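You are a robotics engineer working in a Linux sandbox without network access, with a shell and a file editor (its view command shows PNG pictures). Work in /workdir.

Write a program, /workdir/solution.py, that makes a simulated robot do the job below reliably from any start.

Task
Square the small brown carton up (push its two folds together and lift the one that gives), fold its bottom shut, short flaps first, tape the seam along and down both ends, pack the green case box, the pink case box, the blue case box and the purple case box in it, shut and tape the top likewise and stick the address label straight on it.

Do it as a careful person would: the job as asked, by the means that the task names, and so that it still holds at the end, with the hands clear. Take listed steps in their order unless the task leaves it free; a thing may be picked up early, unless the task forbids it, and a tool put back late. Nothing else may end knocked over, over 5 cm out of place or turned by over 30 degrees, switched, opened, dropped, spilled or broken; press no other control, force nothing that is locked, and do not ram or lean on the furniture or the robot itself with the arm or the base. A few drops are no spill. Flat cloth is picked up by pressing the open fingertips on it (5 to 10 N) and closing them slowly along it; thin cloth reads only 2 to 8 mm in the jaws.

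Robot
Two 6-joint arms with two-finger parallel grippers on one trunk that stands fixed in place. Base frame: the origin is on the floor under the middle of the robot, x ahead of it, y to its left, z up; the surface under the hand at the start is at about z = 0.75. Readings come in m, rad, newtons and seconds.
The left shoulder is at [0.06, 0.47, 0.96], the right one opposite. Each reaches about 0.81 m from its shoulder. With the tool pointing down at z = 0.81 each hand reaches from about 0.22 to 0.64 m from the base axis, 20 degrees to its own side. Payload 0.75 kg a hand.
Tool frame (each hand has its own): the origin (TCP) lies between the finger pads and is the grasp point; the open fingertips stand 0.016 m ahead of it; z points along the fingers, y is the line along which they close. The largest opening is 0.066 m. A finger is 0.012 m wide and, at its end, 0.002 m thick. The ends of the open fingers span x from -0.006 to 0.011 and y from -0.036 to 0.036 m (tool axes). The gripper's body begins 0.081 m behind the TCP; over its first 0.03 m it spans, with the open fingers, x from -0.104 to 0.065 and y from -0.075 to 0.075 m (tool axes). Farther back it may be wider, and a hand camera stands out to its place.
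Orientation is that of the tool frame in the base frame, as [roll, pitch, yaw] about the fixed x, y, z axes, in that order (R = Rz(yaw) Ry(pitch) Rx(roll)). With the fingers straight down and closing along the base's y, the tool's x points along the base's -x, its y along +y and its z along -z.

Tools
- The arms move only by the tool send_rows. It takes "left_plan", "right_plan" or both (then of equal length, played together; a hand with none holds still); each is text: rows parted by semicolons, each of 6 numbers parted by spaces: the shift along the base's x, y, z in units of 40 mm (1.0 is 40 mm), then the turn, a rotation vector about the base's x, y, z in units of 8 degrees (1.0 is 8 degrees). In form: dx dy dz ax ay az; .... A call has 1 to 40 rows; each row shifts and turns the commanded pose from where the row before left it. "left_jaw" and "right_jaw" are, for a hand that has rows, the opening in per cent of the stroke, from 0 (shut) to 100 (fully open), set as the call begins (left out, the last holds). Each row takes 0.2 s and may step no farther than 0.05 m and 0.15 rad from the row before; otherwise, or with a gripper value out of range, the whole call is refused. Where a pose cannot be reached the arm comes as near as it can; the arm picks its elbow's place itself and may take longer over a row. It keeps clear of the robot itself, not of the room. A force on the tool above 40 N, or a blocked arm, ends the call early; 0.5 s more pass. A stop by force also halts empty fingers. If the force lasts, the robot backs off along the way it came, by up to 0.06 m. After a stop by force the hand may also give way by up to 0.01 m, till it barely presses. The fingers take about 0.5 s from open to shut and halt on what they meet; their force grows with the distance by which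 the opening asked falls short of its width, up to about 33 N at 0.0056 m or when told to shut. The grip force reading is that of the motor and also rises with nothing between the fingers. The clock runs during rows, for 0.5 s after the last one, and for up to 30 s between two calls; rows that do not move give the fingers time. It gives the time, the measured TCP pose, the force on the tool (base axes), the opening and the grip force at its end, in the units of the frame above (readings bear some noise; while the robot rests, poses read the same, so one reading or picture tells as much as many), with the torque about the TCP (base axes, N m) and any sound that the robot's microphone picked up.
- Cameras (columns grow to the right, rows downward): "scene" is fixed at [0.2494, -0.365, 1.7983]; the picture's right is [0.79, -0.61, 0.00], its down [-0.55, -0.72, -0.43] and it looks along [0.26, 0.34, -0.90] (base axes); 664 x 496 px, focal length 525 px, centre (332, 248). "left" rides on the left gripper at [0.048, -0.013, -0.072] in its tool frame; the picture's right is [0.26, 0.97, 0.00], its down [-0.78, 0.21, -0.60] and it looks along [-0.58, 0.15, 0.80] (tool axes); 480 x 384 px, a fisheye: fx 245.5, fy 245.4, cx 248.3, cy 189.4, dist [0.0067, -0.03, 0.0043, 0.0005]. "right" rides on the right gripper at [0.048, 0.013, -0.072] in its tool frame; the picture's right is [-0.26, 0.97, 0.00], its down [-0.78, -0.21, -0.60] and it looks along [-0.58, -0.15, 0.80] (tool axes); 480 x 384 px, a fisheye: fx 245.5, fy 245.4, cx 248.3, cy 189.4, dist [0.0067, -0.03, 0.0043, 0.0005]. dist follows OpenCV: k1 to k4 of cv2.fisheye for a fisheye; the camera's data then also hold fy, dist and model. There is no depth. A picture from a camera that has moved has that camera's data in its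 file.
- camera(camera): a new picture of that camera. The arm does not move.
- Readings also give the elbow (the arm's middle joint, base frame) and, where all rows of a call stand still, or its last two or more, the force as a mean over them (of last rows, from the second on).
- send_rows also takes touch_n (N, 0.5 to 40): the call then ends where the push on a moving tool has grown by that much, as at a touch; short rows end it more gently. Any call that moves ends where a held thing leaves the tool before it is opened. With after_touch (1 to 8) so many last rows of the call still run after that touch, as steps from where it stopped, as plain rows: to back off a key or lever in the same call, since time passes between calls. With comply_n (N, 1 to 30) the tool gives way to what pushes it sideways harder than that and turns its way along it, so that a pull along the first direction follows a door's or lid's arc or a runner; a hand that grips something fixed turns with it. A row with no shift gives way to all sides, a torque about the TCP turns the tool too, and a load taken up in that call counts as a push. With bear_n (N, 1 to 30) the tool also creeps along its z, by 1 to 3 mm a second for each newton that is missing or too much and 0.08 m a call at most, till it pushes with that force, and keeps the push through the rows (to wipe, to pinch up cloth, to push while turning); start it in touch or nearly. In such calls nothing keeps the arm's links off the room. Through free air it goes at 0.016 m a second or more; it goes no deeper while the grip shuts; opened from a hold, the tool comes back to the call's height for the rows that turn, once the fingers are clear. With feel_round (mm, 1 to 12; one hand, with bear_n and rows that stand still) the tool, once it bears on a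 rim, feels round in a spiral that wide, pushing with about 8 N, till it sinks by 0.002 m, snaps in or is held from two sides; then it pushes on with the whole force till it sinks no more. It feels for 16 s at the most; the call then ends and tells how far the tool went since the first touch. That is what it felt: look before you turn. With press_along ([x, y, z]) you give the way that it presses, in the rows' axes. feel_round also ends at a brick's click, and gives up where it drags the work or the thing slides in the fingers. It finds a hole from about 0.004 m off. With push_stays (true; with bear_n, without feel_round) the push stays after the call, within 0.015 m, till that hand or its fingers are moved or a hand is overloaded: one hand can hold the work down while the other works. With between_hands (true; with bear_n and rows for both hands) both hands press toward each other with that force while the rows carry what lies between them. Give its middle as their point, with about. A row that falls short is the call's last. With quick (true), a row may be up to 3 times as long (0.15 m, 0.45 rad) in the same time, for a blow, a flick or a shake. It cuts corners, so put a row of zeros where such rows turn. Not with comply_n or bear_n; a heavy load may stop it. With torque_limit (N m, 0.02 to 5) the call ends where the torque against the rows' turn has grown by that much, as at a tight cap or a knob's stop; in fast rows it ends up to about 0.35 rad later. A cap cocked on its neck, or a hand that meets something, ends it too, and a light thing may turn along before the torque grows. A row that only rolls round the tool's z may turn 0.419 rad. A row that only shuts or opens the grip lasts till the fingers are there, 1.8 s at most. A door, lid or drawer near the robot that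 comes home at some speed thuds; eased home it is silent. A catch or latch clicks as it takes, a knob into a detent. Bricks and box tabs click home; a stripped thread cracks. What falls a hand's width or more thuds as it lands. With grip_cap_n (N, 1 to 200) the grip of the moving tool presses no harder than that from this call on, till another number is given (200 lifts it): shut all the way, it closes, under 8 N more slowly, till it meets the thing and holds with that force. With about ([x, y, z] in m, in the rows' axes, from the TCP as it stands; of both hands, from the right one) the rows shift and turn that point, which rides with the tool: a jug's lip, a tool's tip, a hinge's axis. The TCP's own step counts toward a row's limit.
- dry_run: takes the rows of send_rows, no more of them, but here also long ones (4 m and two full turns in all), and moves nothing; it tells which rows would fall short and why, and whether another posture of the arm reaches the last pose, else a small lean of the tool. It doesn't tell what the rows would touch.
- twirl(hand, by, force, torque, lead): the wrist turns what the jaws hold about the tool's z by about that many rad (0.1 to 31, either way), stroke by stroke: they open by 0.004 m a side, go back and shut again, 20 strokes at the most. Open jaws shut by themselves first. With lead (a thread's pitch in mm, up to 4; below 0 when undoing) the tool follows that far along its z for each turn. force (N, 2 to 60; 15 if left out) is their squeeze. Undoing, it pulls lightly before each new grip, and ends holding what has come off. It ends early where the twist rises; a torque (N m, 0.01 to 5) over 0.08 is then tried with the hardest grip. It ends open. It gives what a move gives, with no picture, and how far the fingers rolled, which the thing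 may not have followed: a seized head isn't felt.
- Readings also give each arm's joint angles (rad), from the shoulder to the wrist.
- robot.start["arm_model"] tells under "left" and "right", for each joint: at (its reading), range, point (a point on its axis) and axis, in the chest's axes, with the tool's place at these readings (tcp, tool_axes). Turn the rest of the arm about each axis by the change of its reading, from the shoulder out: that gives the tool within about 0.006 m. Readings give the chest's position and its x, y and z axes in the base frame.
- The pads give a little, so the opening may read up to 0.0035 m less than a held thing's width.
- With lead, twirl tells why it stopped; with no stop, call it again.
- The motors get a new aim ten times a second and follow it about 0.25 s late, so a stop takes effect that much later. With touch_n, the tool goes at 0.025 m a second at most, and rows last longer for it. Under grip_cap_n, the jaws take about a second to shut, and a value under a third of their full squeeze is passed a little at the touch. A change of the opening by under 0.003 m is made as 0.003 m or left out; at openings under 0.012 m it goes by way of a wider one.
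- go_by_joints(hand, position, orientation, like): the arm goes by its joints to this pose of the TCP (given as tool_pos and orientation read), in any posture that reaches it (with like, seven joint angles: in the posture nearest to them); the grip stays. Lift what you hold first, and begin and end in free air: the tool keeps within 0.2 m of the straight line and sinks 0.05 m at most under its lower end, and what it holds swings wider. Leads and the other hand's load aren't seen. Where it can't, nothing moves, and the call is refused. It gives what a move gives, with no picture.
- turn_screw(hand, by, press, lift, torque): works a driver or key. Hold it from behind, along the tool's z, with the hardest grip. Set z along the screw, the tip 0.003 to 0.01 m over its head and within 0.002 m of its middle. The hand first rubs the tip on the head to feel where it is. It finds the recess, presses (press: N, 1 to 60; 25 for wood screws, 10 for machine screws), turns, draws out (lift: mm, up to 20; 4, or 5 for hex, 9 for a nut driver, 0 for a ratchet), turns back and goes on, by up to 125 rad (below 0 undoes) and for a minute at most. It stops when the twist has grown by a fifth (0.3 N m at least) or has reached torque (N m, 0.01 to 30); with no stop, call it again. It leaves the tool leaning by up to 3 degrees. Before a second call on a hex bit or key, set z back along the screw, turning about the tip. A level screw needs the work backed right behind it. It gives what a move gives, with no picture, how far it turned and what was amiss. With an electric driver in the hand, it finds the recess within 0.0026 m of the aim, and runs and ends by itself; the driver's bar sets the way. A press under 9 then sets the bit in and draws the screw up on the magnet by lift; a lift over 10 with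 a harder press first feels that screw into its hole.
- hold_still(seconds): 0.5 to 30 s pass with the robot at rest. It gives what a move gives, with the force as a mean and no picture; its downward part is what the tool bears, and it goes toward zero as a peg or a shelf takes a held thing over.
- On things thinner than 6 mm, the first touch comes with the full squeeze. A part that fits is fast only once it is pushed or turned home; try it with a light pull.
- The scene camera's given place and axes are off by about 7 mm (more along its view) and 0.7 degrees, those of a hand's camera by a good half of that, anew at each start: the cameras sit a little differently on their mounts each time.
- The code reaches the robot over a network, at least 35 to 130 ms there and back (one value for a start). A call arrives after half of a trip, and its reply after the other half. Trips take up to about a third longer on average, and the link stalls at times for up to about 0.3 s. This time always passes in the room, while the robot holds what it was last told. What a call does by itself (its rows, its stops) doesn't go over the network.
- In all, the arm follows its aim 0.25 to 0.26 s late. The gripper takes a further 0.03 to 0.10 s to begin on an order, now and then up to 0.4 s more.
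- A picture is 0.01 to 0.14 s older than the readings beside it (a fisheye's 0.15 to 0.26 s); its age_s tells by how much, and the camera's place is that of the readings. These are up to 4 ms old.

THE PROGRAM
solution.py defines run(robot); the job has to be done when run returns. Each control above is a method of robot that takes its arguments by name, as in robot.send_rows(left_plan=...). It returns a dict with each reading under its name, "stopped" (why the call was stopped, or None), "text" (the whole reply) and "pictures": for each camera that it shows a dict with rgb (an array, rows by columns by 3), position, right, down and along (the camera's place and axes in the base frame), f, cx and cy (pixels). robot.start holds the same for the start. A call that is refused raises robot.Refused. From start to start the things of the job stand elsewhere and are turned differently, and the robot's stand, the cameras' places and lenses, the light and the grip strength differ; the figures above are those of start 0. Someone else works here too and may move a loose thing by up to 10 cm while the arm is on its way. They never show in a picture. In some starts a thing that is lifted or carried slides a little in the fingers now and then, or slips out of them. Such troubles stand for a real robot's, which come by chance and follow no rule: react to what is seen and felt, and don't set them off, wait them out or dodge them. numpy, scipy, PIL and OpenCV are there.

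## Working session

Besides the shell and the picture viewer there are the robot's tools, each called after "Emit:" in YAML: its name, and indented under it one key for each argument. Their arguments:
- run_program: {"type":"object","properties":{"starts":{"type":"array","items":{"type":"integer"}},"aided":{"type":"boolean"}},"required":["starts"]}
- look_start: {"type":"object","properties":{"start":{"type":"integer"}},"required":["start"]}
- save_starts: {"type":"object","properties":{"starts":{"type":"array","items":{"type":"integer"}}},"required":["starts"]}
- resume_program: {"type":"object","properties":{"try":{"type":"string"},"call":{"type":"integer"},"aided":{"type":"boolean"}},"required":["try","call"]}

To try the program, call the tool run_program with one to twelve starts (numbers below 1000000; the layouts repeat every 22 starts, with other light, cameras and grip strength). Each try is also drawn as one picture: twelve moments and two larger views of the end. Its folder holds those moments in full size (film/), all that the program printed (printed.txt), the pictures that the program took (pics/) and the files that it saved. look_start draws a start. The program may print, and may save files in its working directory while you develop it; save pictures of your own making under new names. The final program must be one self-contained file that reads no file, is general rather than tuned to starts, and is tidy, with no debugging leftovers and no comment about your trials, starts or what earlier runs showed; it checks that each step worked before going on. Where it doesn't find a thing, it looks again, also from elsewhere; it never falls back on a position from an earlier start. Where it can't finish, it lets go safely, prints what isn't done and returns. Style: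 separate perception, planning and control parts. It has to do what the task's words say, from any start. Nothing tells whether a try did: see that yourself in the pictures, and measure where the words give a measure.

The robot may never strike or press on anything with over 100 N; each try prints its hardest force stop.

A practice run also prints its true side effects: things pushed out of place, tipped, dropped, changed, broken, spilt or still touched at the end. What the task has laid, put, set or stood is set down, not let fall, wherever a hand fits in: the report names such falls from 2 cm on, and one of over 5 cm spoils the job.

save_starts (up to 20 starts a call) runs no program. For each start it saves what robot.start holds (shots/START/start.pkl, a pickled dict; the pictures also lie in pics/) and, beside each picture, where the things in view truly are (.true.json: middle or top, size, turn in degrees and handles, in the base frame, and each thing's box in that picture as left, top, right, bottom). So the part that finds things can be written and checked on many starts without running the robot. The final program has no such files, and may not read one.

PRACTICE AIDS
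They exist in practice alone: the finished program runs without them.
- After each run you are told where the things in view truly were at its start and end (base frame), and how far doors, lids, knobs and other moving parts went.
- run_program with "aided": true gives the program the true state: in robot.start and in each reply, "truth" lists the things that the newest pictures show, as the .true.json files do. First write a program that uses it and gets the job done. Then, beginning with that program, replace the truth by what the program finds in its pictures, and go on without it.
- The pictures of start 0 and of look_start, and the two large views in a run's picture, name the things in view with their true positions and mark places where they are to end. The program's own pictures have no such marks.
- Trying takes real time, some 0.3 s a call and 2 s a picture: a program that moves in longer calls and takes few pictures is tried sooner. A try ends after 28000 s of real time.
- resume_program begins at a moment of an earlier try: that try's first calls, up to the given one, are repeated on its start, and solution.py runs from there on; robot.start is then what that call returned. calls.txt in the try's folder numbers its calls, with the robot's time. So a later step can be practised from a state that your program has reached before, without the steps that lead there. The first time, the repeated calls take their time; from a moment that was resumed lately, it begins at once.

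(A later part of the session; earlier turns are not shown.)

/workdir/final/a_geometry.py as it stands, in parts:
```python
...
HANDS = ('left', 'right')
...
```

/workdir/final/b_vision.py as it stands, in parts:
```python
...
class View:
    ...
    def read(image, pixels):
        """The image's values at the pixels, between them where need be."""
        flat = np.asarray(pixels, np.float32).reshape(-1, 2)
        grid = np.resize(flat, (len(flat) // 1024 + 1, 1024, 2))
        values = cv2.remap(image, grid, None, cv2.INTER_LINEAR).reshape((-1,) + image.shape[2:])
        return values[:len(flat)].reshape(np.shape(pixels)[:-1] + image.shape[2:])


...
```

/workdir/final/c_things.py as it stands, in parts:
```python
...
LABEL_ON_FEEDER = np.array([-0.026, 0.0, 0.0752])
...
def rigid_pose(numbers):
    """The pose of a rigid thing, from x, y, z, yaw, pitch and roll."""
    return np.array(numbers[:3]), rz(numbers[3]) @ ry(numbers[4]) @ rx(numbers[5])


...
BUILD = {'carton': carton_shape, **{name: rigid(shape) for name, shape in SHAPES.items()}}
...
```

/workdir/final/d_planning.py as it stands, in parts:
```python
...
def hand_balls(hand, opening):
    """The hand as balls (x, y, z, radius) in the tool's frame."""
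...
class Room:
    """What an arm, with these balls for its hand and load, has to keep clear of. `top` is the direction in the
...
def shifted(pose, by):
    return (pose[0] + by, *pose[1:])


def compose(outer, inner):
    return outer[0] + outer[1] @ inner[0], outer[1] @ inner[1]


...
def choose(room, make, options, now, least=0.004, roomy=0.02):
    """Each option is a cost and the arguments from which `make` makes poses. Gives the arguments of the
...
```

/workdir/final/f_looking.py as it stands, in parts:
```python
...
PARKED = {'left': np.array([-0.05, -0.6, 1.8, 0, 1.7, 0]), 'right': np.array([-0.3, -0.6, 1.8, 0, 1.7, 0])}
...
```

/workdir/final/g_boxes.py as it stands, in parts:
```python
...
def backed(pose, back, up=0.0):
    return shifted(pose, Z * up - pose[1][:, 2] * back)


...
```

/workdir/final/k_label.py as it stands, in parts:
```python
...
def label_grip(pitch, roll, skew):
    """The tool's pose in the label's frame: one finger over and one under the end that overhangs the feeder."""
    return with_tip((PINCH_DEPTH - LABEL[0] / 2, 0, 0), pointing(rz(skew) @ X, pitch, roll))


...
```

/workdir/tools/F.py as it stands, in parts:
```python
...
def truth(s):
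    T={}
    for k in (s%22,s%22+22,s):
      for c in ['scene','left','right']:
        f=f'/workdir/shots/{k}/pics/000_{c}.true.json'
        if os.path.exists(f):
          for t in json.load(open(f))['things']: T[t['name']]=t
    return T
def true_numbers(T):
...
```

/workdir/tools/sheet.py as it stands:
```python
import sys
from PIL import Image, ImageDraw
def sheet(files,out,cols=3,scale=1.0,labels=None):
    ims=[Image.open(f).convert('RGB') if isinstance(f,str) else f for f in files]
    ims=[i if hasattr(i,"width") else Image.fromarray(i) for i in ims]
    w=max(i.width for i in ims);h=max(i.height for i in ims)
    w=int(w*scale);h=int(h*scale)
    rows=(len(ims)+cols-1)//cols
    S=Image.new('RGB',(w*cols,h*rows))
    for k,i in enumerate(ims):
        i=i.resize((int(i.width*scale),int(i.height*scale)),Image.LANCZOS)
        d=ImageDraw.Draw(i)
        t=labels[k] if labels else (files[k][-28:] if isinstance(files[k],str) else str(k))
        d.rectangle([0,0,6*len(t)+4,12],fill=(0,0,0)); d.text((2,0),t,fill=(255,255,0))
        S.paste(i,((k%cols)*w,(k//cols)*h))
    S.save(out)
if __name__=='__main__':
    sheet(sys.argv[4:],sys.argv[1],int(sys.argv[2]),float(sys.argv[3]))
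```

```bash
cd /workdir && cat final/h_erecting.py final/i_folding.py
```

```text
# ======================================================================================
# The steps: squaring the carton up, standing it on end, sliding it and turning it over
# ======================================================================================

FOLDING_STATION = (0.415, -0.10, 0.0)
PACKING_STATION = (0.405, 0.05, 0.0)
TAPING_STATION = (0.435, -0.16, 55.0)
CORNER_JAWS = 0.040
FLAT_DOUBT = carton_doubt(place=0.004, yaw=1.5)
TUBE_DOUBT = carton_doubt(place=0.012, yaw=4, shear=6, upper=2, lower=2)
STANDING_DOUBT = carton_doubt(place=0.012, yaw=4, shear=3, upper=2, lower=2)


class Erecting(Skill):
    """Brings the carton into shape and into place."""

    def room_for(self, cartons):
        """How near the other things come to the carton in any of those states."""
        others = Shape.joined([self.world.shape(name) for name in self.scout.lying - {'carton'}])
        return min(others.distance(corners(carton.shape)).min() for carton in cartons)

    @staticmethod
    def opened(flat, angle, shift=0.0):
        """The lying carton with its end walls at that angle to the table, the wall under it shifted along."""
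        slide = flat.along * (HALF_WIDTH * (-sin(flat.shear) - cos(angle)) + shift)
        return flat.but(place=(flat.middle + slide)[:2], shear=angle - 90)

    def _shift(self, flat):
        """How far the carton is slid along as it opens, for the right hand to reach over it."""
        return min(0.0, -0.14 - self.opened(flat, 90).middle[1])

    def _squaring_cost(self, flat):
        states = [flat] + [self.opened(flat, angle, self._shift(flat)) for angle in (60, 90, 135)]
        right_tip = flat.middle - flat.along * 0.23
        gun = self.world.shape('gun').distance(right_tip[None] + Z * 0.02)[0]
        return (max(0, 1 - self.room_for(states) / 0.025) * 4 + max(0, 1 - gun / 0.05) * 4 + abs(flat.yaw) / 12
                + abs(flat.middle[0] - 0.42) / 0.04 + max(0, abs(flat.middle[1] + 0.19) - 0.04) / 0.04)

    def place_flat(self):
        """Slides the flat carton to where both hands reach it and it has room to open."""
        for _ in range(4):
            self.scout.locate('carton', FLAT_DOUBT)
            flat = self.carton
            goals = [flat.but(place=(x, y), yaw=0) for x in (0.385, 0.40, 0.42) for y in np.arange(-0.28, -0.05, 0.03)]
            goal = min(goals, key=lambda g: self._squaring_cost(g) + 3 * norm(g.middle - flat.middle))
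            if self._squaring_cost(flat) < self._squaring_cost(goal) + 0.8:
                return
            self.scout.park('left')
            spot = np.r_[(flat.middle - flat.along * 0.02)[:2], TABLE + 2 * CARD]
            numbers = self.drag('right', 'carton', spot, np.r_[goal.middle[:2], 0], 9)
            self.world.expect('carton', numbers, FLAT_DOUBT * 4)
            self.scout.park('right')
            self.scout.look('scene')

    def square(self):
        """The left fingers stop the fold that lies on the table while the right ones push the other fold toward
        it and lift it. The walls are then bent well past upright, so that they spring back to square."""
        body, flat = self.body, self.carton
        shift, along = self._shift(flat), flat.along

        def foot(offset):
            return np.r_[self.opened(self.carton, 90).middle[:2], TABLE] + along * offset

        def stop(lean, moved=0.0, height=0.0):
            axes = frame(-flat.up * 0.18 - along * sin(lean) - Z * cos(lean), -flat.up)
            return with_tip(foot(HALF_LENGTH + 0.006 + moved + felt['left']) + Z * height, axes)

        def lifter(angle, lean, moved=0.0, height=0.0, contact=0.011):
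            fold = foot(moved + felt['right'] - HALF_LENGTH - 0.17 * cos(angle)) + Z * (0.005 + 0.17 * sin(angle) + height)
            axes = frame(along * sin(lean) - Z * cos(lean) - flat.up * np.interp(angle, (25, 90), (0, 0.25)), flat.up)
            return fold - axes @ [-0.006 - 0.287 * contact, 0, TIP - contact], axes

        def both(angle, force, lean=5, share=0.0, stop_lean=24, stop_press=10.0, press=0.0, height=0.0):
            left = (*stop(stop_lean, shift * share, 0.003 * (share > 0)), -along * force - Z * stop_press)
            return left, (*lifter(angle, lean, shift * share, height), along * force - Z * press)

        def go(*steps, speed=0.05):
            body.move(speed, 25, left=[left for left, _ in steps], right=[right for _, right in steps])

        def outside(height):
            return {'left': stop(24, 0.008, height), 'right': lifter(2, 5, -0.008, height)}

        felt = dict.fromkeys(HANDS, 0.0)
        for hand in HANDS:
            body.approach(hand, lambda: [outside(0.05)[hand], outside(0.015)[hand]], [(0,)], 0)
        self.refine(FLAT_DOUBT, 'left', 'right', 'scene')
        body.move(**outside(0.012))
        body.settle(*HANDS)
        body.move(0.02, **{hand: (*pose, -2 * Z) for hand, pose in outside(0).items()})
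        go(both(2, 7, stop_press=2, press=2), speed=0.02)
        felt = {hand: (arm.pose[0] - arm.wanted[0]) @ along for hand, arm in self.arms.items()}
        go(both(2, 12, press=1), both(5, 16), both(9, 18), both(14, 20), both(20, 20), both(27, 14), speed=0.035)
        go(both(38, 9, stop_press=4))
        if (self.arms['right'].pose[0] - self.arms['right'].wanted[0]) @ along > 0.006:
            raise Trouble('the fold did not give')
        go(both(45, 7, 0, 0.45, stop_press=0), both(55, 6, -8, 1, 30, 0), both(65, 5, -18, 1, 36, 0, 2),
           both(74, 4, -25, 1, 44, 0, 4), both(80, 3, -30, 1, 50, 0, 6, -0.002), both(88, 3, -32, 1, 50, 0, 10, -0.004))
        away = stop(50, shift + 0.03, 0.015)
        body.move(left=[away, shifted(away, along * 0.09 + Z * 0.05)])
        over = [(*lifter(angle, -32, shift, -0.004), along * 3 - Z * 10) for angle in (97, 105, 113, 120, 128, 137)]
        body.move(0.04, right=over, rest=7)
        back = ((130, -30, 0), (118, -30, 0), (105, -28, 0), (95, -20, 0.002), (84, -10, 0.01))
        body.move(0.025, right=[lifter(angle, lean, shift, height) for angle, lean, height in back])
        body.move(right=shifted(self.arms['right'].wanted, -along * 0.04 + Z * 0.05))
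        self.world.expect('carton', self.opened(self.carton, 90, shift).numbers, TUBE_DOUBT)
        self.scout.park(*HANDS)
        self.scout.locate('carton', TUBE_DOUBT)

    def stand_up(self):
        """Pinches the topmost bottom flap, lifts the carton by it and swings it upright about its far lower edge."""
        body, tube, arm = self.body, self.carton, self.arms['right']
        goal = self.station(tube.but(roll=0, shear=0), FOLDING_STATION)
        foot = goal.at(0, HALF_WIDTH + 0.002, -LONG_RIM - FLAP)
        to_pinch = np.array([0.174, 0, 0.105 + LONG_RIM + FLAP])

        def make(yaw, flip, last_bend):
            def hand(place, carton_yaw, roll, bend):
                return place, rz(carton_yaw) @ ry(roll + bend) @ rx(yaw) @ frame(-Z, flip * X)

            start = self.carton.at(0, -0.087, 0.105)
            hanging = foot + rz(goal.yaw) @ ry(-38) @ to_pinch + Z * 0.012
            poses = [hand(start + (hanging - start) * [share, share, min(1, 1.2 * share)], tube.yaw + (goal.yaw - tube.yaw) * share,
                          52 * share - 90, 12 * (1 - share)) for share in np.linspace(0, 1, 5)]
            poses += [hand(foot + rz(goal.yaw) @ ry(38 * share - 38) @ (to_pinch - X * 0.05 * sin(last_bend * share)) - Z * 0.002,
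                           goal.yaw, 38 * share - 38, -last_bend * share) for share in np.linspace(0, 1, 5)]
            return [backed(poses[0], 0.075), *poses, backed(poses[-1], 0.065)]

        options = [(abs(yaw - 25) / 40 + bend / 15, yaw, flip, bend) for yaw in (15, 25, 35, 45) for flip in (1, -1) for bend in (0, 8, 16)]
        arguments = body.approach('right', make, options, 0.046, without=['carton'])
        self.refine(TUBE_DOUBT / 3, 'right', 'scene')
        poses = make(*arguments)
        body.move(right=poses[:2])
        body.settle('right')
        body.move(jaws={'right': 0}, grip=10, rest=1.4)
        body.move(0.06, 17, right=poses[2:-1], rest=0.4)
        body.move(jaws={'right': 0.05}, rest=0.6)
        body.move(right=poses[-1], grip=200)
        self.world.expect('carton', goal.numbers, STANDING_DOUBT)
        self.scout.park('right')
        self.scout.locate('carton', STANDING_DOUBT)

    def station(self, carton, wish):
        """The carton at that station (x, y, yaw), or as near to it as other things allow."""
        tried = [carton.but(place=(wish[0] + dx, wish[1] + dy), yaw=wish[2]) for dx in (0, -0.015) for dy in (0, -0.02, -0.04, 0.02, 0.04)]
        return min(tried, key=lambda c: max(0, 0.03 - self.room_for([c])) * 4 + norm(c.middle[:2] - wish[:2]))

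    def slide(self, wish):
        """Takes the standing carton between both hands and slides it to the station."""
        for _ in range(4):
            self.scout.examine(self.doubt)
            now = self.carton
            goal = self.station(now, wish)
            if norm(goal.middle - now.middle) < 0.012 and abs(goal.yaw - now.yaw) < 4:
                return
            self._slide(goal)
        raise Trouble('the carton does not stay where it is put')

    def _carry(self, goal, stages, holds, options, opening):
        """Both hands take the carton through the stages: each a share of the way to the goal, a lift, a gap between
        fingers and card, and a squeeze. `holds(hand, carton, gap, *option)` gives a hand's pose and way of pushing."""
        body, chosen = self.body, {}

        def states(start):
            turned = np.r_[np.ones(5), np.zeros(9)] * (goal.numbers - start.numbers)
            return [Carton(start.numbers + turned * share).but(lift=lift) for share, lift, _, _ in stages]

        def way(hand, cartons, *option):
            held = [holds(hand, carton, gap, *option) for carton, (_, _, gap, _) in zip(cartons, stages)]
            return [(*pose, push * force) for (pose, push), (*_, force) in zip(held, stages)]

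        cartons = states(self.carton)
        for hand in HANDS:
            make = functools.partial(way, hand, cartons)
            fit = clear_options(hand, make, options(hand), [carton.shape for carton in cartons], opening, 0.002, 0.02)
            chosen[hand] = body.approach(hand, make, fit, opening, without=['carton', OTHER[hand]])
        self.confirm()
        body.settle(*HANDS)
        ways = {hand: way(hand, states(self.carton), *chosen[hand]) for hand in HANDS}
        body.move(0.03, **{hand: poses[1] for hand, poses in ways.items()}, rest=0.4)
        body.move(0.04, 18, **{hand: poses[2:-2] for hand, poses in ways.items()})
        body.move(0.02, **{hand: poses[-2:] for hand, poses in ways.items()})
        goal = goal if goal.roll == 0 else goal.but(roll=0, shear=-goal.shear, upper=goal.lower[[0, 3, 2, 1]], lower=90)
        self.world.expect('carton', goal.numbers, self.world.doubt('carton'))
        self.scout.park(*HANDS)

    @staticmethod
    def _clasp(hand, carton, gap, roll, pitch):
        """Both open fingertips on an end wall. They grip card only if they stand nearly square on it."""
        out = carton.along * SIDE[hand]
        axes = rz(carton.yaw) @ ry(carton.roll) @ pointing(-Y * SIDE[hand], pitch * cos(carton.roll), roll)
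        to_open_end = 0.022 * (1 if carton.upper.sum() < carton.lower.sum() else -1)
        return with_tip(carton.at(SIDE[hand] * (HALF_LENGTH + CARD + gap), 0, to_open_end), axes), -out

    @staticmethod
    def _corner(hand, carton, gap, bearing, follow, pitch, roll):
        """The half-open jaws astride an upright corner: the left far one or the right near one."""
        normals = SIDE[hand] * np.array([carton.along, -carton.near])
        corner = carton.at(0, 0, 0.025 * (carton.lower.min() > 45)) + np.array([HALF_LENGTH + CARD, HALF_WIDTH + CARD]) @ normals
        axes = pointing(rz(bearing + follow * carton.yaw) @ Y * -SIDE[hand], pitch, roll)
        for normal in normals:
            outer = np.sign(axes[:, 1] @ normal) * CORNER_JAWS / 2
            corner = corner + normal * (gap - min(axes @ [x, outer, 0] @ normal for x in (-0.006, 0.011)))
        return with_tip(corner, axes), level(carton.middle - corner)

    def _slide(self, goal):
        """A carton that is turned far is beyond a clasp and is taken by its corners, if flaps keep it square."""
        now = self.carton
        stages = [(0, 0, 0.018, 0), *[(share, 0, 0, 7) for share in (0, 0.25, 0.5, 0.75, 1, 1)], (1, 0, 0.018, 0)]
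        loose = max(now.upper.max(), now.lower.max()) < 45
        if loose or max(abs(now.yaw), abs(goal.yaw)) < 20:
            try:
                return self._carry(goal, stages, self._clasp, lambda hand: [(0, roll, 7) for roll in (0, 30, -30)], WIDE)
            except NoRoom:
                if loose:
                    raise

        def options(hand):
            for option in itertools.product(range(-50, 11, 10), (1, 0.7), (25, 35, 45, 55), (0, 20, 40, 60)):
                across = [self._corner(hand, carton, 0, *option)[0][1][:, 1] @ carton.out[:2].T for carton in (now, goal)]
                skew = max(abs(heading(v * np.sign(v[0])) - 45) for v in across)
                if skew < 24:
                    yield (skew / 20 + abs(option[3]) / 80 + (option[2] > 45) / 2, *option)

        self._carry(goal, stages, self._corner, options, CORNER_JAWS)

    @property
    def doubt(self):
        return carton_doubt(place=0.008, yaw=3, shear=4 if self.carton.upper.max() < 45 else 1.5, upper=2 * (self.carton.upper.min() < 85))

    def turn_over(self):
        """Clasps the end walls between both hands' open fingertips, lifts the carton and rolls it half round."""
        self.scout.examine(self.doubt)
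        goal = self.station(self.carton, PACKING_STATION).but(roll=180)
        rolls = np.arange(0, 181, 15)
        high = math.hypot(LONG_RIM + FLAP, HALF_WIDTH + CARD) + 0.015
        lifts = [high + TABLE - self.carton.but(roll=roll).middle[2] for roll in rolls]
        stages = [(0, 0, 0.02, 0), (0, 0, 0, 9), *[(roll / 180, lift, 0, 9) for roll, lift in zip(rolls, lifts)],
                  (1, 0.008, 0, 9), (1, -0.002, 0, 9), (1, -0.002, 0.02, 0)]
        options = [(abs(pitch) / 10, roll, pitch) for roll in range(-180, 180, 30) for pitch in (0, 6)]
        self._carry(goal, stages, self._clasp, lambda hand: options, WIDE)
        self.scout.locate('carton', self.doubt)

# ======================================================================================
# The steps: folding the flaps
# ======================================================================================

END_FLAP = {'left': LEFT, 'right': RIGHT}
FOLDED_DOUBT = carton_doubt(place=0.008, yaw=3, shear=2, upper=2)
SET_SHARE = 0.6
SETTING_TIME = 12


class Folding(Skill):
    """Creased card springs back, and the light carton slides from any push that nothing balances. So the flaps
    are bent in pairs or with the carton pressed down, and held until the creases have set."""

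    def _inspect(self, expected, **more):
        """Takes the hands off and measures how the carton has come out."""
        self.world.expect('carton', expected.numbers, FOLDED_DOUBT)
        self.scout.park(*HANDS)
        self.scout.examine(FOLDED_DOUBT + carton_doubt(**more))

    def short_flaps(self, deepest):
        """Bends both short flaps far in at once, so that they come to rest nearly level."""
        body = self.body
        self.scout.examine(STANDING_DOUBT / 2)

        def push(hand, angle, gap=0.0, force=3.5):
            tip, normal = self.carton.on_flap(END_FLAP[hand], angle, 0.062, 0.0035 + gap)
            way = -level(self.carton.out[END_FLAP[hand]])
            return (*with_tip(tip, pointing(way, np.interp(angle, (0, 90, 140), (40, 48, 61)))), -normal * force * (gap == 0))

        def both(*steps, speed=0.05, rest=0.0):
            body.move(speed, rest=rest, **{hand: [push(hand, *step) for step in steps] for hand in HANDS})

        first = self.carton.upper[[LEFT, RIGHT]].min()
        for hand in HANDS:
            body.approach(hand, lambda: [push(hand, first, 0.022), push(hand, deepest)], [(0,)], 0, without=['carton'])
        self.confirm()
        both((first, 0.012))
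        body.settle(*HANDS)
        if first < 30:
            both((first, 0, 0), (15,), (30,), (45,), (60,), (45, 0, 1), (28, 0, 0), (45,))
        both(*[(angle,) for angle in np.linspace(max(first, 60), deepest, 6)], rest=0.4)
        body.wait(SETTING_TIME)
        both((deepest - 15, 0, 2), (100, 0, 1), (80, 0, 0), (60, 0.02), (40, 0.04))
        self._inspect(self.carton.but(short=SET_SHARE * deepest, shear=0), short=6)
        if self.carton.upper[[LEFT, RIGHT]].min() < SET_SHARE * deepest - 14:
            raise Trouble('the short flaps did not stay down')

    def _fork(self, inset, height, roll, opening=WIDE, force=0.0):
        """The left hand astride the near flap's end: one fingertip is over the short flap, the other outside."""
        carton = self.carton
        tip = carton.at(HALF_LENGTH - inset, HALF_WIDTH - 0.042 - roll * 4e-5, LONG_RIM + height)
        return (*with_tip(tip, pointing(-carton.along, 30, -roll), opening / 2 + 0.001), -Z * force)

    def _thumb(self, height, force=0.0, inset=0.028):
        """The right fingertips over the short flap at their end."""
        carton = self.carton
        return (*with_tip(carton.at(inset - HALF_LENGTH, -0.025, LONG_RIM + height), pointing(carton.along, 34)), -Z * force)

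    def bend_near_flap(self):
        """Both hands press the short flaps down while the left one rolls the near flap in over them."""
        body, fork, thumb = self.body, self._fork, self._thumb
        rolls = (35, 48, 60, 75, 90, 102)
        body.approach('right', lambda: [thumb(0.05), thumb(-0.008)], [(0,)], 0, without=['carton'])
        body.approach('left', lambda: [fork(-0.02, 0.06, 15), fork(0.028, 0, 25), *[fork(0.028, 0, roll) for roll in rolls],
                                       fork(-0.045, 0.02, 75)], [(0,)], WIDE, without=['carton'])
        self.confirm()
        body.move(left=[fork(-0.01, 0.05, 15), fork(0.022, 0.035, 15)], right=[thumb(0.04), thumb(0.035)])
        body.settle(*HANDS)
        body.move(0.04, left=[fork(0.028, 0.006, 20), fork(0.028, -0.004, 25, force=15)], right=[thumb(0.006), thumb(-0.007, 12)])
        body.move(0.05, 20, left=[fork(0.028, -0.004, roll, force=15) for roll in rolls])
        for opening in (0.057, 0.048, 0.040):
            body.move(jaws={'left': opening}, left=fork(0.028, -0.004, rolls[-1], opening, 15), grip=200, rest=0.4)
        body.wait(8)
        body.move(right=thumb(-0.007, 16), left=fork(0.028, -0.002, 98, 0.040, 2))
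        body.move(jaws={'left': WIDE}, left=fork(0.028, 0.005, 90), rest=0.4)
        body.move(left=[fork(0, 0.008, 82), fork(-0.045, 0.02, 75)])
        body.move(0.04, right=[thumb(-0.002), thumb(0.03, 0, 0.01), thumb(0.05, 0, -0.03)])
        self._inspect(self.carton.but(upper=[87, 39, 87, self.carton.upper[FAR]]), upper=[0, 6, 0, 0])
        if self.carton.upper[NEAR] < 26:
            raise Trouble('the near flap did not bend')

    def long_flaps(self):
        """The left hand shuts the near flap while the right one stops the carton by the far flap. Then the left
        hand presses the carton down while the right one shuts the far flap."""
        body, before, flaps = self.body, self.carton, {'left': NEAR, 'right': FAR}

        def way(hand, steps, yaw, pitch, roll):
            """Each step: the angles of the near and the far flap, the gap to them, and the pushes on them."""
            poses, carton = [], self.carton
            for near, far, gap, *forces in steps:
                angle, force = (near, forces[0]) if hand == 'left' else (far, forces[1])
                tip, normal = carton.on_flap(flaps[hand], max(angle, carton.upper[flaps[hand]]), 0.055, 0.002 + gap)
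                axes = pointing(rz(yaw) @ carton.along * -SIDE[hand], pitch, roll)
                balance = carton.near * forces[1] * cos(far) * (hand == 'left' and near == 90)
                poses.append((*with_tip(tip + carton.along * 0.006 * SIDE[hand], axes), -normal * force - balance))
            return poses

        def both(*steps):
            body.move(0.04, **{hand: way(hand, steps, *chosen[hand]) for hand in HANDS})

        options = {'left': [(0, yaw, pitch, roll) for yaw in (30, 45) for pitch in (42, 50) for roll in (70, -70)],
                   'right': [(abs(yaw - 10) / 30 + abs(pitch - 42) / 30, yaw, pitch, roll)
                             for yaw in (0, 10, 20) for pitch in (35, 42, 50) for roll in (0, 25)]}
        passed = [(*step, 0, 0) for step in ((0, 0, 0.035), (0, 0, 0), (90, 0, 0), (90, 25, 0), (90, 50, 0), (90, 90, 0), (50, 50, 0.02))]
        shapes = [before.but(long=np.maximum(step[:2], before.upper[[NEAR, FAR]])).shape for step in passed]
        chosen = {}
        for hand in HANDS:
            make = functools.partial(way, hand, passed)
            fit = clear_options(hand, make, options[hand], shapes, 0, 0.006, 0.06)
            chosen[hand] = body.approach(hand, make, fit, 0, without=['carton'])
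        self.confirm()
        both((0, 0, 0.018, 0, 0))
        body.settle(*HANDS)
        both((0, 0, 0, 0, 0), *[(angle, 2, 0, angle / 20, 1.5) for angle in range(50, 91, 10)], (90, 2, 0, 14, 1.5))
        both(*[(90, angle, 0, 14, 5.5) for angle in range(10, 91, 10)], (90, 90, 0, 8, 8))
        body.wait(SETTING_TIME)
        both(*[(angle, angle, gap, force, force)
               for angle, gap, force in ((90, 0, 5), (78, 0, 3), (66, 0, 1.5), (54, 0.002, 0), (48, 0.025, 0))])
        self._inspect(self.carton.but(short=88, long=SET_SHARE * 90), long=3)
        if self.carton.upper[[NEAR, FAR]].min() < 44:
            raise Trouble('the long flaps did not stay down')
```

```bash
cd /workdir && cat final/j_taping.py tools/dev.py tools/mock2.py exp/x3.py
```

```text
# ======================================================================================
# The steps: taping
# ======================================================================================

GUN_WEIGHT = 3.5
SETTLED_TILT = 57
ROLLER = 0.0115
NOD = 0.0027
TOP = LONG_RIM + CARD
END = HALF_LENGTH + CARD


def gun_grip(tilt):
    """The tool's pose in the gun's frame. It grips deep and from behind, so that the handle's tail bears on the hand."""
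    axes = frame([sin(tilt), 0, -cos(tilt)], -Y)
    return np.array([-0.19, GUN_HANDLE[1], 0]) + axes[:, 2] * 0.0106, axes


class Taping(Skill):
    """Works the tape gun with the right hand."""

    gun_place = grip = gripped_at = aside = None

    def _gun_at(self, along, height, slope, aside=0.0):
        """The tool's pose with the roller there, measured from the middle of the top, and the handle raised by `slope`."""
        carton = self.carton
        forward = -carton.along * cos(slope) - Z * sin(slope)
        axes = np.column_stack([forward, np.cross(carton.near, forward), carton.near])
        return self.holding('right', (carton.at(along, aside, TOP + height), axes))

    def _ready(self):
        return self._gun_at(-END - 0.07, 0.03, 68)

    def _at_gun(self, tilt, skew):
        """The tool's poses over the lying gun's handle and on it."""
        place, axes = compose(rigid_pose(self.gun_place), gun_grip(tilt))
        return [(place + Z * height, rz(skew) @ axes) for height in (0.055, 0.025, 0)]

    @staticmethod
    def _raised(q):
        """The arm swung up from the shoulder: near the gun's place the wrist is too straight for a plain lift."""
        return q - np.radians([0, 19, 0, 0, 0, 0])

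    def take_gun(self):
        body, arm = self.body, self.arms['right']
        options = [(abs(tilt - 41) / 10 + abs(skew) / 6, tilt, skew) for tilt in (33, 37, 41, 43) for skew in (0, -3, 3, -6, 6)]
        for _ in range(4):
            self.gun_place = self.world['gun']
            self.grip = body.approach('right', self._at_gun, options, 0.05, -0.005, without=['gun'])
            if not self.scout.sees('gun', LYING_DOUBT, 'right', 'scene'):
                self.scout.locate('gun')
            elif norm(self.world['gun'][:2] - self.gun_place[:2]) < 0.015 and abs(self.world['gun'][3] - self.gun_place[3]) < 6:
                break
        else:
            raise Trouble('the tape gun is not where it lay')
        self.gun_place = self.world['gun']
        for pose in self._at_gun(*self.grip)[1:]:
            body.move(0.03, right=pose)
            body.settle('right', within=0.002, tries=2)
        body.move(jaws={'right': 0}, grip=200, rest=1.0)
        if not 0.016 < arm.gap < 0.027:
            raise Trouble('the tape gun was not gripped')
        arm.load = Load('gun', inverse(gun_grip(SETTLED_TILT)), GUN_BALLS, GUN_WEIGHT)
        self.world.forget('gun')
        self.scout.lying.discard('gun')
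        self.gripped_at = arm.goal
        body.move(0.04, right=self._raised(arm.goal), rest=2)
        self.check_load('right')

    def _hold_flaps(self):
        """The left fingertips press both long flaps shut near the left end."""
        body = self.body

        def make(height, pitch, force=0):
            return (*with_tip(self.carton.at(0.088, 0, TOP + height), pointing(-self.carton.along, pitch)), -Z * force)

        body.approach('left', lambda: [make(0.075, 38), make(0, 26)], [(0,)], WIDE, without=['carton'])
        self.confirm()
        body.move(left=make(0.055, 38))
        body.settle('left')
        body.move(0.03, left=[make(0.035, 36, 3), make(0.015, 32, 8), make(0.004, 26, 20)])
        self.world.expect('carton', self.carton.but(upper=90).numbers, FOLDED_DOUBT)
        self.scout.sees('carton', carton_doubt(place=0.004, yaw=2, long=3), 'scene')

    def _hold_side(self):
        """The left fingertips press the carton down at its far side, clear of the gun."""
        def make(yaw, pitch, height=0.03, force=0):
            carton = self.carton
            axes = pointing(rz(yaw) @ carton.near, pitch)
            return [(*with_tip(carton.at(-0.01, -0.058, TOP + height), axes), -Z * force)]

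        options = [(abs(yaw) / 30 + abs(pitch - 30) / 20, yaw, pitch) for yaw in (0, 15, 30, 45) for pitch in (25, 32, 40)]
        chosen = self.body.approach('left', make, options, 0)
        self.body.move(left=make(*chosen, 0.012))
        self.body.settle('left')
        self.body.move(0.03, left=make(*chosen, 0.004, 18))

    def _lift_left(self):
        arm = self.arms['left']
        self.body.move(0.04, left=[(*arm.wanted, np.zeros(3)), shifted(arm.wanted, Z * 0.055)])

    def _roll(self, *steps, speed=0.05):
        """Each step: the roller's place along and over the top, the handle's slope, and the push inward and down.
        The gun nods in the fingers under the push. After each step the roller is steered back to the seam."""
        carton, arm = self.carton, self.arms['right']
        for a, height, slope, inward, down in steps:
            push, across = carton.along * inward - Z * down, carton.along * sin(slope) - Z * cos(slope)
            pose = shifted(self._gun_at(a, height, slope, self.aside), across * NOD * (push @ across))
            self.body.move(speed, 20, right=(*pose, push))
            off = (compose(arm.pose, arm.load.pose)[0] - carton.middle) @ carton.near
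            self.aside = np.clip(self.aside - 0.6 * off, -0.015, 0.015)

    def tape(self):
        """Rolls the tape up the right end wall, along the seam and down the left end wall, and pulls it off."""
        body, wall, on_top = self.body, END + ROLLER, ROLLER
        self._hold_flaps()
        body.travel('right', nearest('right', self._ready(), np.zeros(6)), speed=0.1, spin=25)
        self.check_load('right')
        body.move(right=[self._gun_at(-wall - 0.04, -0.05, 80), self._gun_at(-wall - 0.012, -0.05, 84)])
        body.settle('right')
        self.aside = 0.0
        self._roll((-wall, -0.05, 84, 3, 0), (-wall, -0.05, 84, 6.5, 0), (-wall, -0.035, 83, 6.5, 0), (-wall, -0.015, 80, 6.5, 0),
                   (-wall, 0.003, 75, 5, 0), (-wall + 0.004, 0.02, 68, 2.5, 0), speed=0.025)
        self._roll((-END + 0.008, 0.02, 64, 1, 0), (-END + 0.012, on_top, 62, 1, 8), (-0.085, on_top, 60, 1, 8), (-0.055, on_top, 58, 1, 8))
        self._lift_left()
        body.move(left=shifted(self.arms['left'].wanted, -self.carton.near * 0.14 + self.carton.along * 0.02))
        self._hold_side()
        self._roll(*[(a, on_top, slope, 1, 7) for a, slope in ((-0.02, 54), (0.03, 46), (0.08, 36), (0.112, 26))])
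        self._roll((wall, 0.010, 18, 0, 4), (wall + 0.011, 0.003, 13, 0, 1), (wall + 0.005, -0.006, 11, -2, 0),
                   (wall, -0.008, 11, -9, 0), (wall, -0.028, 11, -9, 0), (wall, -0.04, 13, -9, 0), (wall, -0.05, 15, -9, 0), speed=0.025)
        self._roll((wall + 0.012, -0.045, 17, 0, 0), (wall + 0.06, -0.02, 25, 0, 0), (wall + 0.115, 0.04, 36, 0, 0))
        self._lift_left()
        self.scout.park('left')

    def put_gun(self):
        """Lays the gun down where it was taken from."""
        body, arm = self.body, self.arms['right']
        body.travel('right', self._raised(self.gripped_at), speed=0.1, spin=25)
        self.check_load('right')
        fingers = inverse(arm.load.pose)[0]
        down = shifted(fk('right', self.gripped_at), rigid_pose(self.gun_place)[1] @ (fingers - gun_grip(SETTLED_TILT)[0]))
        body.move(0.04, right=nearest('right', shifted(down, Z * 0.01), self.gripped_at))
        body.settle('right', within=0.003, tries=2)
        arm.load = None
        body.move(0.02, right=down, rest=0.4)
        body.move(jaws={'right': 0.05}, rest=0.8)
        body.move(right=shifted(down, Z * 0.025))
        body.move(right=(arm.goal + self._raised(arm.goal)) / 2)
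        self.world.expect('gun', self.gun_place, LYING_DOUBT)
        self.scout.lying.add('gun')
        self.scout.park('right')



# ---------------- development hooks ----------------
import pickle as _pk, os as _os, glob as _gl, traceback as _tb, time as _tm, io as _io
np.set_printoptions(precision=3,suppress=True,linewidth=200)
class _Proxy:
    def __init__(s,r,n): s.r=r; s.n=n; s.start=r.start; s.Refused=r.Refused; s.truth={}; s.fresh=[]; s.last=r.start; s.pics=0
    def __getattr__(s,k):
        f=getattr(s.r,k)
        def call(**a):
            s.n+=1; r=f(**a)
            if 'time_s' in r: s.last=r
            if r.get('truth') is not None and k=='camera':
                t=r['truth']; s.fresh=t['things'] if isinstance(t,dict) else t; s.truth.update({x['name']:x for x in s.fresh})
            if r.get('stopped'): print('  #%d STOP %s'%(s.n,str(r['stopped'])[:90]))
            if r.get('heard') and DEV.get('heard',1): print('  #%d heard %s'%(s.n,r['heard']))
            return r
        return call
class _P(_pk.Pickler):
    def persistent_id(s,o):
        if isinstance(o,_Proxy): return 'robot'
        if isinstance(o,View): return 'none'
        if isinstance(o,type) and globals().get(o.__name__) is o: return 'class '+o.__name__
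class _U(_pk.Unpickler):
    def persistent_load(s,k): return s.robot if k=='robot' else None if k=='none' else globals()[k[6:]]
def true_carton(fresh):
    T={t['name'][19:]:t for t in fresh if 'carton' in t['name']}; A=[];B=[]
    for n,t in T.items():
        if n.endswith('flap') and 'pivot' in t:
            s,e=n.split()[:2]; e=1 if e=='top' else -1
            A.append({'front':(0,-.085,.0505*e),'back':(0,.085,.0505*e),'left':(.12,0,.047*e),'right':(-.12,0,.047*e)}[s]); B.append(t['pivot'])
    th=[T[k]['now'] for k in ('left wall','right wall') if k in T]+[180-T[k]['now'] for k in ('back wall',) if k in T]
    fl=lambda e:' '.join('%.0f'%T[k]['now'] if k in T else '?' for k in ['%s %s flap'%(s,e) for s in ('left','front','right','back')])
    o='th %s bot %s top %s'%(th[:1],fl('bottom'),fl('top'))
    if len(A)>2 and th:
        A=np.array(A); A[:,0]-=A[:,1]*cos(th[0]); A[:,1]*=sin(th[0]); B=np.array(B); R=Rotation.align_vectors(B-B.mean(0),A-A.mean(0))[0].as_matrix(); c=B.mean(0)-R@A.mean(0)
        o='%s yaw %.1f t %s '%(np.round(c*1e3).astype(int),math.degrees(math.atan2(-R[0,0],R[1,0])),np.round(R[:,2],2))+o
    elif '' in T: o='front %s yaw %s tilt %s '%(T['']['centre'],T['']['yaw']+90,T['']['tilt'])+(o if th else '')
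    return o
def report(job,tag='',shoot=True,things=True):
    p=job.body.robot; w=job.world
    if DEV.get('mock'): return
    if shoot: p.camera(camera='scene')
    if 'carton' in w:
        c=Carton(w['carton']); print('   %s est %s yaw %.1f roll %.0f sh %.1f up %s'%(tag,np.round(c.middle*1e3).astype(int),c.yaw,c.roll,c.shear,np.round(c.upper).astype(int)))
    if p.fresh:
        print('   %s tru %s'%(tag,true_carton(p.fresh)))
        T={t['name']:t for t in p.fresh}; o=[]
        for n in COLOURS:
            t=T.get(n+' case box')
            if t and n in w: e=w[n][:3]-t['centre']; o.append('%s %.0f %.0f %.0f'%(n[:2],*e[:2]*1e3,wrap(w[n][3]-t['yaw'],180)))
        if things and o: print('   box err',' | '.join(o))
def where(job,tag=''):
    b=job.body; o='   #%d %s'%(b.robot.n,tag); I=lambda v:' '.join('%d'%round(x) for x in v)
    for h,a in b.arms.items():
        if np.abs(a.goal-PARKED[h]).max()>0.01: o+=' |%s tip %s e(%s) F(%s) g%.1f'%(h[0].upper(),I(tip_of(a.pose)*1e3),I((tip_of(a.pose)-tip_of(a.wanted))*1e3),I(b.robot.last[h+'_contact_force']),a.gap*1e3)
    print(o)
def _wrap_moves(job):
    if not DEV.get('trace'): return
    for fn in ('move','settle'):
        def make(f,fn):
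            def g(self,*a,**k):
                import sys; fr=sys._getframe(1)
                try: return f(self,*a,**k)
                finally:
                    if job.tracing and fr.f_code.co_name not in ('travel','look_from'):
                        where(job,'%s:%d%s'%(fr.f_code.co_name,fr.f_lineno,fn[0]*(fn!='move')))
                        if DEV.get('truths') and fn=='move' and not DEV.get('mock'):
                            self.robot.camera(camera=DEV['truths'] if DEV['truths']!=1 else 'scene'); t=true_carton(self.robot.fresh)
                            if t!=getattr(job,'_t',''): print('        ',t)
                            job._t=t
            return g
        setattr(Body,fn,make(getattr(Body,fn),fn))
def _wrap_looks(job):
    f=Scout.look
    def g(self,camera,sought=None):
        v=f(self,camera,sought)
        if DEV.get('looks') or any(x is False and (camera=='scene' or n in (sought,'carton')) for n,x in v.items()): print('   #%d look %s'%(self.body.robot.n,camera),' '.join(n[:3]+{True:'+',False:'!',None:'?'}[x] for n,x in v.items() if DEV.get('looks') or x is False))
        if DEV.get('keep',1) and self.view is not None:
            _pk.dump(({**self.world.__dict__,'rim':None},self.view.given,self.view.fix,camera,{h:a.reading for h,a in self.body.arms.items()}),open('look%03d.pkl'%self.body.robot.n,'wb'))
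            img=np.ascontiguousarray(self.view.rgb[...,::-1]); sh=Shape.joined([self.world.shape(n) for n in self.world.things]); e=Edges(self.view,sh,self.view.fix)
            if len(e.panel):
                for p in self.view.project(e.points(sh)): cv2.circle(img,tuple(np.round(p*8).astype(int)),6,(0,0,255),-1,cv2.LINE_AA,3)
            cv2.imwrite('look%03d.jpg'%self.body.robot.n,img)
        return v
    Scout.look=g
def run(robot):
    proxy=_Proxy(robot,0); job=Job(proxy); first=0
    if DEV.get('resume'):
        u=_U(open(DEV['resume'],'rb')); u.robot=proxy; n,name,state=u.load(); proxy.n=n
        fresh=job; job.world,job.body,job.scout=state['world'],state['body'],state['scout']
        for k,v in fresh.__dict__.items():
            if isinstance(v,Skill): v.__dict__.update(state[k].__dict__ if k in state else dict(body=job.body,scout=job.scout,world=job.world,arms=job.body.arms))
        first=[s[0] for s in job.steps()].index(name)+1
    job.world.__dict__.setdefault('rim',None); job.scout.lying.add('carton')
    for a in job.body.arms.values(): a.__dict__.setdefault('trim',np.zeros(6))
    job.tracing=False; _wrap_moves(job); _wrap_looks(job)
    for name,step in job.steps()[first:]:
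        job.tracing=any(k in name for k in DEV.get('trace') or ()); t0=_tm.process_time()
        try: (globals().get('dev_'+name.replace(' ','_')) and (lambda:globals()['dev_'+name.replace(' ','_')](job)) or (lambda:job.do(name,step)))()
        except Exception as e:
            tb=_tb.extract_tb(e.__traceback__); print('FAILED',name,'#%d'%proxy.n,repr(e),' < '.join('%s:%d'%(f.name,f.lineno) for f in tb[:1:-1][:5])); 
            if not DEV.get('mock'): where(job); report(job)
            return job
        if not DEV.get('mock'):
            job.tracing=False; report(job,things=DEV.get('boxes',0)) if DEV.get('report',1) else 0
            _P(open('ck_%s.pkl'%name.replace(' ','_'),'wb')).dump((proxy.n,name,{k:v for k,v in job.__dict__.items()}))
            print('== %s #%d t%.0f cpu%.0f'%(name,proxy.n,proxy.last['time_s'],_tm.process_time()-t0))
        if name.replace(' ','_')==DEV.get('until'): break
    return job
"""mock2.py starts(a-b,c) [until] : kinematic dry run of final/"""
import sys,glob,pickle,io,contextlib,time,os
os.environ['OMP_NUM_THREADS']=os.environ['OPENBLAS_NUM_THREADS']='1'
def one(s):
    G={'__name__':'m'}; exec(open('/workdir/tools/F.py').read(),G); N=G['true_numbers'](G['truth'](s))
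    src=''.join(open(f).read() for f in sorted(glob.glob('/workdir/final/[a-y]_*.py')))
    D={'mock':1,'keep':0,'until':sys.argv[2] if len(sys.argv)>2 else None,'trace':sys.argv[3].split(',') if len(sys.argv)>3 else None}
    exec(compile(src+'\nDEV=%r\n'%D+open('/workdir/tools/dev.py').read()+open('/workdir/tools/mock_hooks.py').read(),'sol','exec'),G)
    out=io.StringIO(); t=time.time()
    with contextlib.redirect_stdout(out): G['mock'](pickle.load(open('/workdir/shots/%d/start.pkl'%s,'rb')),N)
    return '%2d (%.0fs) %s'%(s,time.time()-t,out.getvalue().strip())
if __name__=='__main__':
    S=[]
    for p in sys.argv[1].split(','): a=p.split('-'); S+=range(int(a[0]),int(a[-1])+1)
    from multiprocessing import Pool
    with Pool(min(len(S),os.cpu_count())) as P:
        import re; seen={}
        for o in P.imap(one,S):
            head,_,rest=o.rpartition('\n') if '\n' in o else (o[:9],'',o[9:])
            notes=[n for n in rest.split(' ',2)[-1].split('; ') if n and abs(seen.get(n.rsplit(' ',1)[0],99)-float(n.rsplit(' ',1)[1]))>3] if rest.count(' ')>2 and 'reach' in rest else []
            seen.update({n.rsplit(' ',1)[0]:float(n.rsplit(' ',1)[1]) for n in notes})
            if 'FAILED' in head or notes or len(sys.argv)>3: print(head.replace('has no room for the next move','')[:400 if len(sys.argv)<4 else None],'; '.join(notes))
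def lab(job,*cams):
    p=job.body.robot
    for c in cams:
        p.camera(camera=c); t=[t for t in p.fresh if t['name']=='address label']
        if t and c==cams[0]: a=job.body.arms['left']; print('      label',{k:v for k,v in t[0].items() if k not in ('name','box')},'exp',a.load and np.round(compose(a.pose,a.load.pose)[0],3))
def dev_peel(job):
    job.scout.examine(job.erecting.doubt); job.scout.park('left'); job.scout.look_from('right',*job.world['feeder'][:2]-[.06,0],.33,275,25,0,.84)
    m=Body.move
    def g(self,*a,**k):
        m(self,*a,**k)
        import sys
        if sys._getframe(1).f_code.co_name=='take': where(job); lab(job,'left','right')
    Body.move=g
    job.labelling.take(); Body.move=m
```

```bash
cd /workdir && cat tools/mock_hooks.py tools/F.py tools/ed.py; cat > /tmp/t1.py <<'E'
exec(open('/workdir/tools/F.py').read())
for s in range(22):
    N=true_numbers(truth(s)); f=N['feeder']
    place,axes=compose(rigid_pose(f),(LABEL_ON_FEEDER,np.eye(3)))
    o=''
    for hand in HANDS:
        def make(*grip):
            pinch = compose((place, axes), label_grip(*grip))
            return [backed(pinch, 0.07), backed(pinch, 0.03), pinch,
                *[shifted(pinch, axes @ [-back, 0, up]) for back, up in ((0.01, 0.012), (0.05, 0.04), (0.08, 0.085))]]
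        options = [(abs(pitch - 22) / 15 + abs(skew) / 10, pitch, roll, skew) for pitch in (16, 22, 28) for roll in (90, -90) for skew in range(-60, 61, 10)]
        try: a,q,c=choose(Room(hand,hand_balls(hand,.03),[BUILD['gun'](N['gun'])]),make,options,PARKED[hand]); o+=' %s %s c%.1f'%(hand[0],a,c)
        except NoRoom: o+=' %s none'%hand[0]
    print(s,np.round(f[[0,1,3]],2),o)
E
python3 /tmp/t1.py; grep -n "label" runs/081_start1/printed.txt | tail -4
```

```text
class _Mock:
    class Refused(Exception): pass
    def __init__(s,start):
        s.start=start; s.q={h:np.delete(np.array(start[h+'_joint angles']),2) for h in HANDS}; s.cmd={h:fk(h,s.q[h]) for h in HANDS}; s.gap=dict.fromkeys(HANDS,WIDE); s.held=dict.fromkeys(HANDS,0); s.t=0; s.job=None; s.worst={}
    def reply(s):
        r={'stopped':None,'time_s':s.t}
        for h in HANDS: r.update({h+'_joint angles':np.insert(s.q[h],2,0),h+'_finger_gap':s.gap[h],h+'_contact_force':[0,0,0]})
        return r
    def note(s,key,c,lim):
        if c<lim:
            import sys; f=sys._getframe(); names=[]
            while f: names.append(f); f=f.f_back
            f=[f for f in names if isinstance(f.f_locals.get('self'),(Skill,Scout))][0]
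            k='%s:%d %s'%(f.f_code.co_name,f.f_lineno,key); s.worst[k]=min(s.worst.get(k,9),c)
    def send_rows(s,**a):
        rows={h:np.array([[float(x) for x in r.split()] for r in a[h+'_plan'].split(';')]) for h in HANDS if h+'_plan' in a}
        assert len({len(r) for r in rows.values()})==1; b=s.job.body; w=s.job.world
        for h in rows:
            assert np.linalg.norm(rows[h][:,:3],axis=1).max()*.04<=.05 and np.linalg.norm(rows[h][:,3:],axis=1).max()*math.radians(8)<=.15
            if h+'_jaw' in a:
                g=a[h+'_jaw']/100*WIDE; p,R=fk(h,s.q[h])
                if g>=s.held[h]: s.held[h]=0
                if g<s.gap[h] and not s.held[h]:
                    for n,wd in [(c,.054) for c in COLOURS]+[('gun',.0216)]:
                        if n in w and g<wd<s.gap[h] and w.shape(n).distance(p[None])[0]<.021: s.held[h]=wd
                s.gap[h]=max(g,s.held[h])
        for k in range(len(rows[h])):
            for h in rows:
                r=rows[h][k]; s.cmd[h]=(s.cmd[h][0]+r[:3]*.04,turn(r[3:]*math.radians(8))@s.cmd[h][1]); q=nearest(h,s.cmd[h],s.q[h])
                assert q is not None and np.abs(q-s.q[h]).max()<1,'jump %s %s'%(s.q[h],q)
                s.q[h]=q
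            s.t+=.2
            if k%2==0:
                for h in rows:
                    balls=arm_balls(h,s.q[h],b.arms[h].balls(s.gap[h])); o=OTHER[h]
                    s.note(h[0]+' arms',gaps(balls,arm_balls(o,s.q[o],b.arms[o].balls(s.gap[o]))).min(),.004)
                    s.note(h[0]+' furniture',(FURNITURE.distance(balls[:,:3])-balls[:,3]).min(),.004)
                    s.note(h[0]+' reach',.6-stretch(h,s.cmd[h]),.015); s.note(h[0]+' q5',abs(s.q[h][4])/1e3,.00012)
                    for n in w.things:
                        if n!='carton' and not (n in COLOURS+('gun',) and w.shape(n).distance(s.cmd[h][0][None])[0]<.03): s.note(h[0]+' '+n,(w.shape(n).distance(balls[:,:3])-balls[:,3]).min(),.002)
        s.t+=.5; return s.reply()
    def go_by_joints(s,hand,position,orientation,like):
        s.cmd[hand]=(np.array(position),Rotation.from_euler('xyz',orientation).as_matrix()); s.q[hand]=nearest(hand,s.cmd[hand],np.delete(like,2)); s.t+=1.5; return s.reply()
    def hold_still(s,seconds): s.t+=seconds; return s.reply()
def mock(start,N):
    SAG[:]=0; PLAY[:]=0; PLAY_UNDER_LOAD[:]=0; STIFFNESS[:]=1e9; m=_Mock(start)
    if 'gun' not in N: c=Carton(N['carton']); N['gun']=np.array([.62,corners(c.shape)[:,1].min()-.165,GUN_HEIGHT,5,0,0])
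    def look(self,camera,sought=None):
        for n in self.lying:
            if n not in self.world: self.world.expect(n,N[n],np.ones(len(N[n])))
        return dict.fromkeys(self.world.things,True)
    Scout.look=look; World.unsure=lambda s,h:0
    init=Job.__init__
    def init2(self,robot): init(self,robot); m.job=self
    Job.__init__=init2
    if 'mock_more' in globals(): mock_more(m)
    job=run(m)
    print('t%.0f n%d'%(m.t,job.body.robot.n),'; '.join('%s %.1f'%(k,v*1e3) for k,v in m.worst.items()))
def mock_more(m):
    Skill.check_load=lambda self,hand:None
    Skill.confirm=lambda self:None
import sys,json,pickle,glob,os,time
sys.path.insert(0,'/workdir/tools')
for f in sorted(glob.glob('/workdir/final/[a-y]_*.py')): exec(compile(open(f).read(),f,'exec'))
from PIL import Image
from sheet import sheet
np.set_printoptions(precision=4,suppress=True,linewidth=170)
def loadpic(path):
    d=json.load(open(path[:-4]+'.json')); d['rgb']=np.asarray(Image.open(path).convert('RGB')); return d
def truth(s):
    T={}
    for k in (s%22,s%22+22,s):
      for c in ['scene','left','right']:
        f=f'/workdir/shots/{k}/pics/000_{c}.true.json'
        if os.path.exists(f):
          for t in json.load(open(f))['things']: T[t['name']]=t
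    return T
def true_numbers(T):
    o={}; t=T['small brown carton inside']; c=np.array(t['top'])+rz(t['yaw']+90)@[0.045,-0.085,0]; o['carton']=np.array([c[0],c[1],0,t['yaw']+90,-90,-88]+[0]*8)
    for c in COLOURS:
        t=T.get(c+' case box')
        if t: o[c]=np.array([*t['centre'],t['yaw'],0,0])
    t=T.get('address label')
    if t: o['feeder']=np.array([*(np.array(t['centre'])+rz(t['yaw']+90)@[.026,0,0])[:2],TABLE,t['yaw']+90,0,0])
    t=T.get('red tape gun')
    if t: o['gun']=np.array([*(np.array(t['centre'])+rz(t['yaw'])@[.1415,-.0505,0]),t['yaw'],0,0])
    return o
def overlay(view,shape,fix=None,scale=2,img=None,sp=0.006):
    fix=view.fix if fix is None else fix
    if img is None: img=cv2.resize(view.rgb,None,fx=scale,fy=scale,interpolation=cv2.INTER_CUBIC)
    e=Edges(view,shape,fix,sp); uv=(view.project(e.points(shape),fix)+0.5)*scale-0.5
    for p,o in zip(uv,e.outline): cv2.circle(img,tuple(np.round(p*8).astype(int)),9,(255,0,0) if o else (0,255,255),-1,cv2.LINE_AA,3)
    return img
def whole(w): return Shape.joined([w.shape(n) for n in w.things])
def errs(w,N):
    return ' '.join('%s(%s)'%(n[:3],'-' if n not in w else '?' if n not in N else '%.0f %.0f %.1f'%(*(w[n]-N[n])[:2]*1e3,wrap(w[n][3]-N[n][3],180 if n in COLOURS else 360))) for n in BUILD)
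def lookat(run,n):
    d=glob.glob('/workdir/runs/%s*'%run)[0]; W,given,fix,cam,rd=pickle.load(open('%s/look%03d.pkl'%(d,n),'rb')); w=World(); w.__dict__=W
    best=None
    for f in glob.glob(d+'/pics/*%s.json'%cam):
        k=int(os.path.basename(f)[:3]); 
        im=cv2.imread(f[:-5]+'.png'); e=np.abs(im[::4,::4].astype(int)-cv2.imread('%s/look%03d.jpg'%(d,n))[::4,::4]).mean()
        if best is None or e<best[0]: best=(e,f)
    return w,w.view(cam,loadpic(best[1][:-5]+'.png'),rd.get(cam)),rd
import glob
def sub(f,a,b,n=1):
    f=glob.glob('/workdir/final/%s_*.py'%f)[0] if len(f)==1 else f
    s=open(f).read(); assert s.count(a)==n,(f,a,s.count(a)); open(f,'w').write(s.replace(a,b))
def cut(f,a,b,new):
    """replaces from a up to (not including) b"""
    f=glob.glob('/workdir/final/%s_*.py'%f)[0] if len(f)==1 else f
    s=open(f).read(); assert s.count(a)==1,(f,a,s.count(a)); i=s.index(a); j=s.index(b,i+len(a)) if b else len(s); open(f,'w').write(s[:i]+new+s[j:])
6:      label {'centre': [0.625, 0.16, 0.826], 'size': [0.076, 0.114, 0.0], 'yaw': -90.0, 'tilt': 0, 'foot_top_z': [0.825, 0.827]} exp None
8:      label {'centre': [0.617, 0.16, 0.834], 'size': [0.076, 0.114, 0.0], 'yaw': -90.0, 'tilt': 4, 'foot_top_z': [0.825, 0.842]} exp [0.622 0.155 0.84 ]
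10:      label {'centre': [0.572, 0.159, 0.846], 'size': [0.076, 0.114, 0.0], 'yaw': -90.0, 'tilt': 23, 'foot_top_z': [0.825, 0.868]} exp [0.58  0.154 0.866]
12:      label {'centre': [0.517, 0.16, 0.882], 'size': [0.076, 0.114, 0.0], 'yaw': -90.0, 'tilt': 36, 'foot_top_z': [0.851, 0.913]} exp [0.53  0.155 0.911]Traceback (most recent call last):
  File "/tmp/t1.py", line 12, in <module>
    try: a,q,c=choose(Room(hand,hand_balls(hand,.03),[BUILD['gun'](N['gun'])]),make,options,PARKED[hand]); o+=' %s %s c%.1f'%(hand[0],a,c)
                                                                   ~^^^^^^^
KeyError: 'gun'
```

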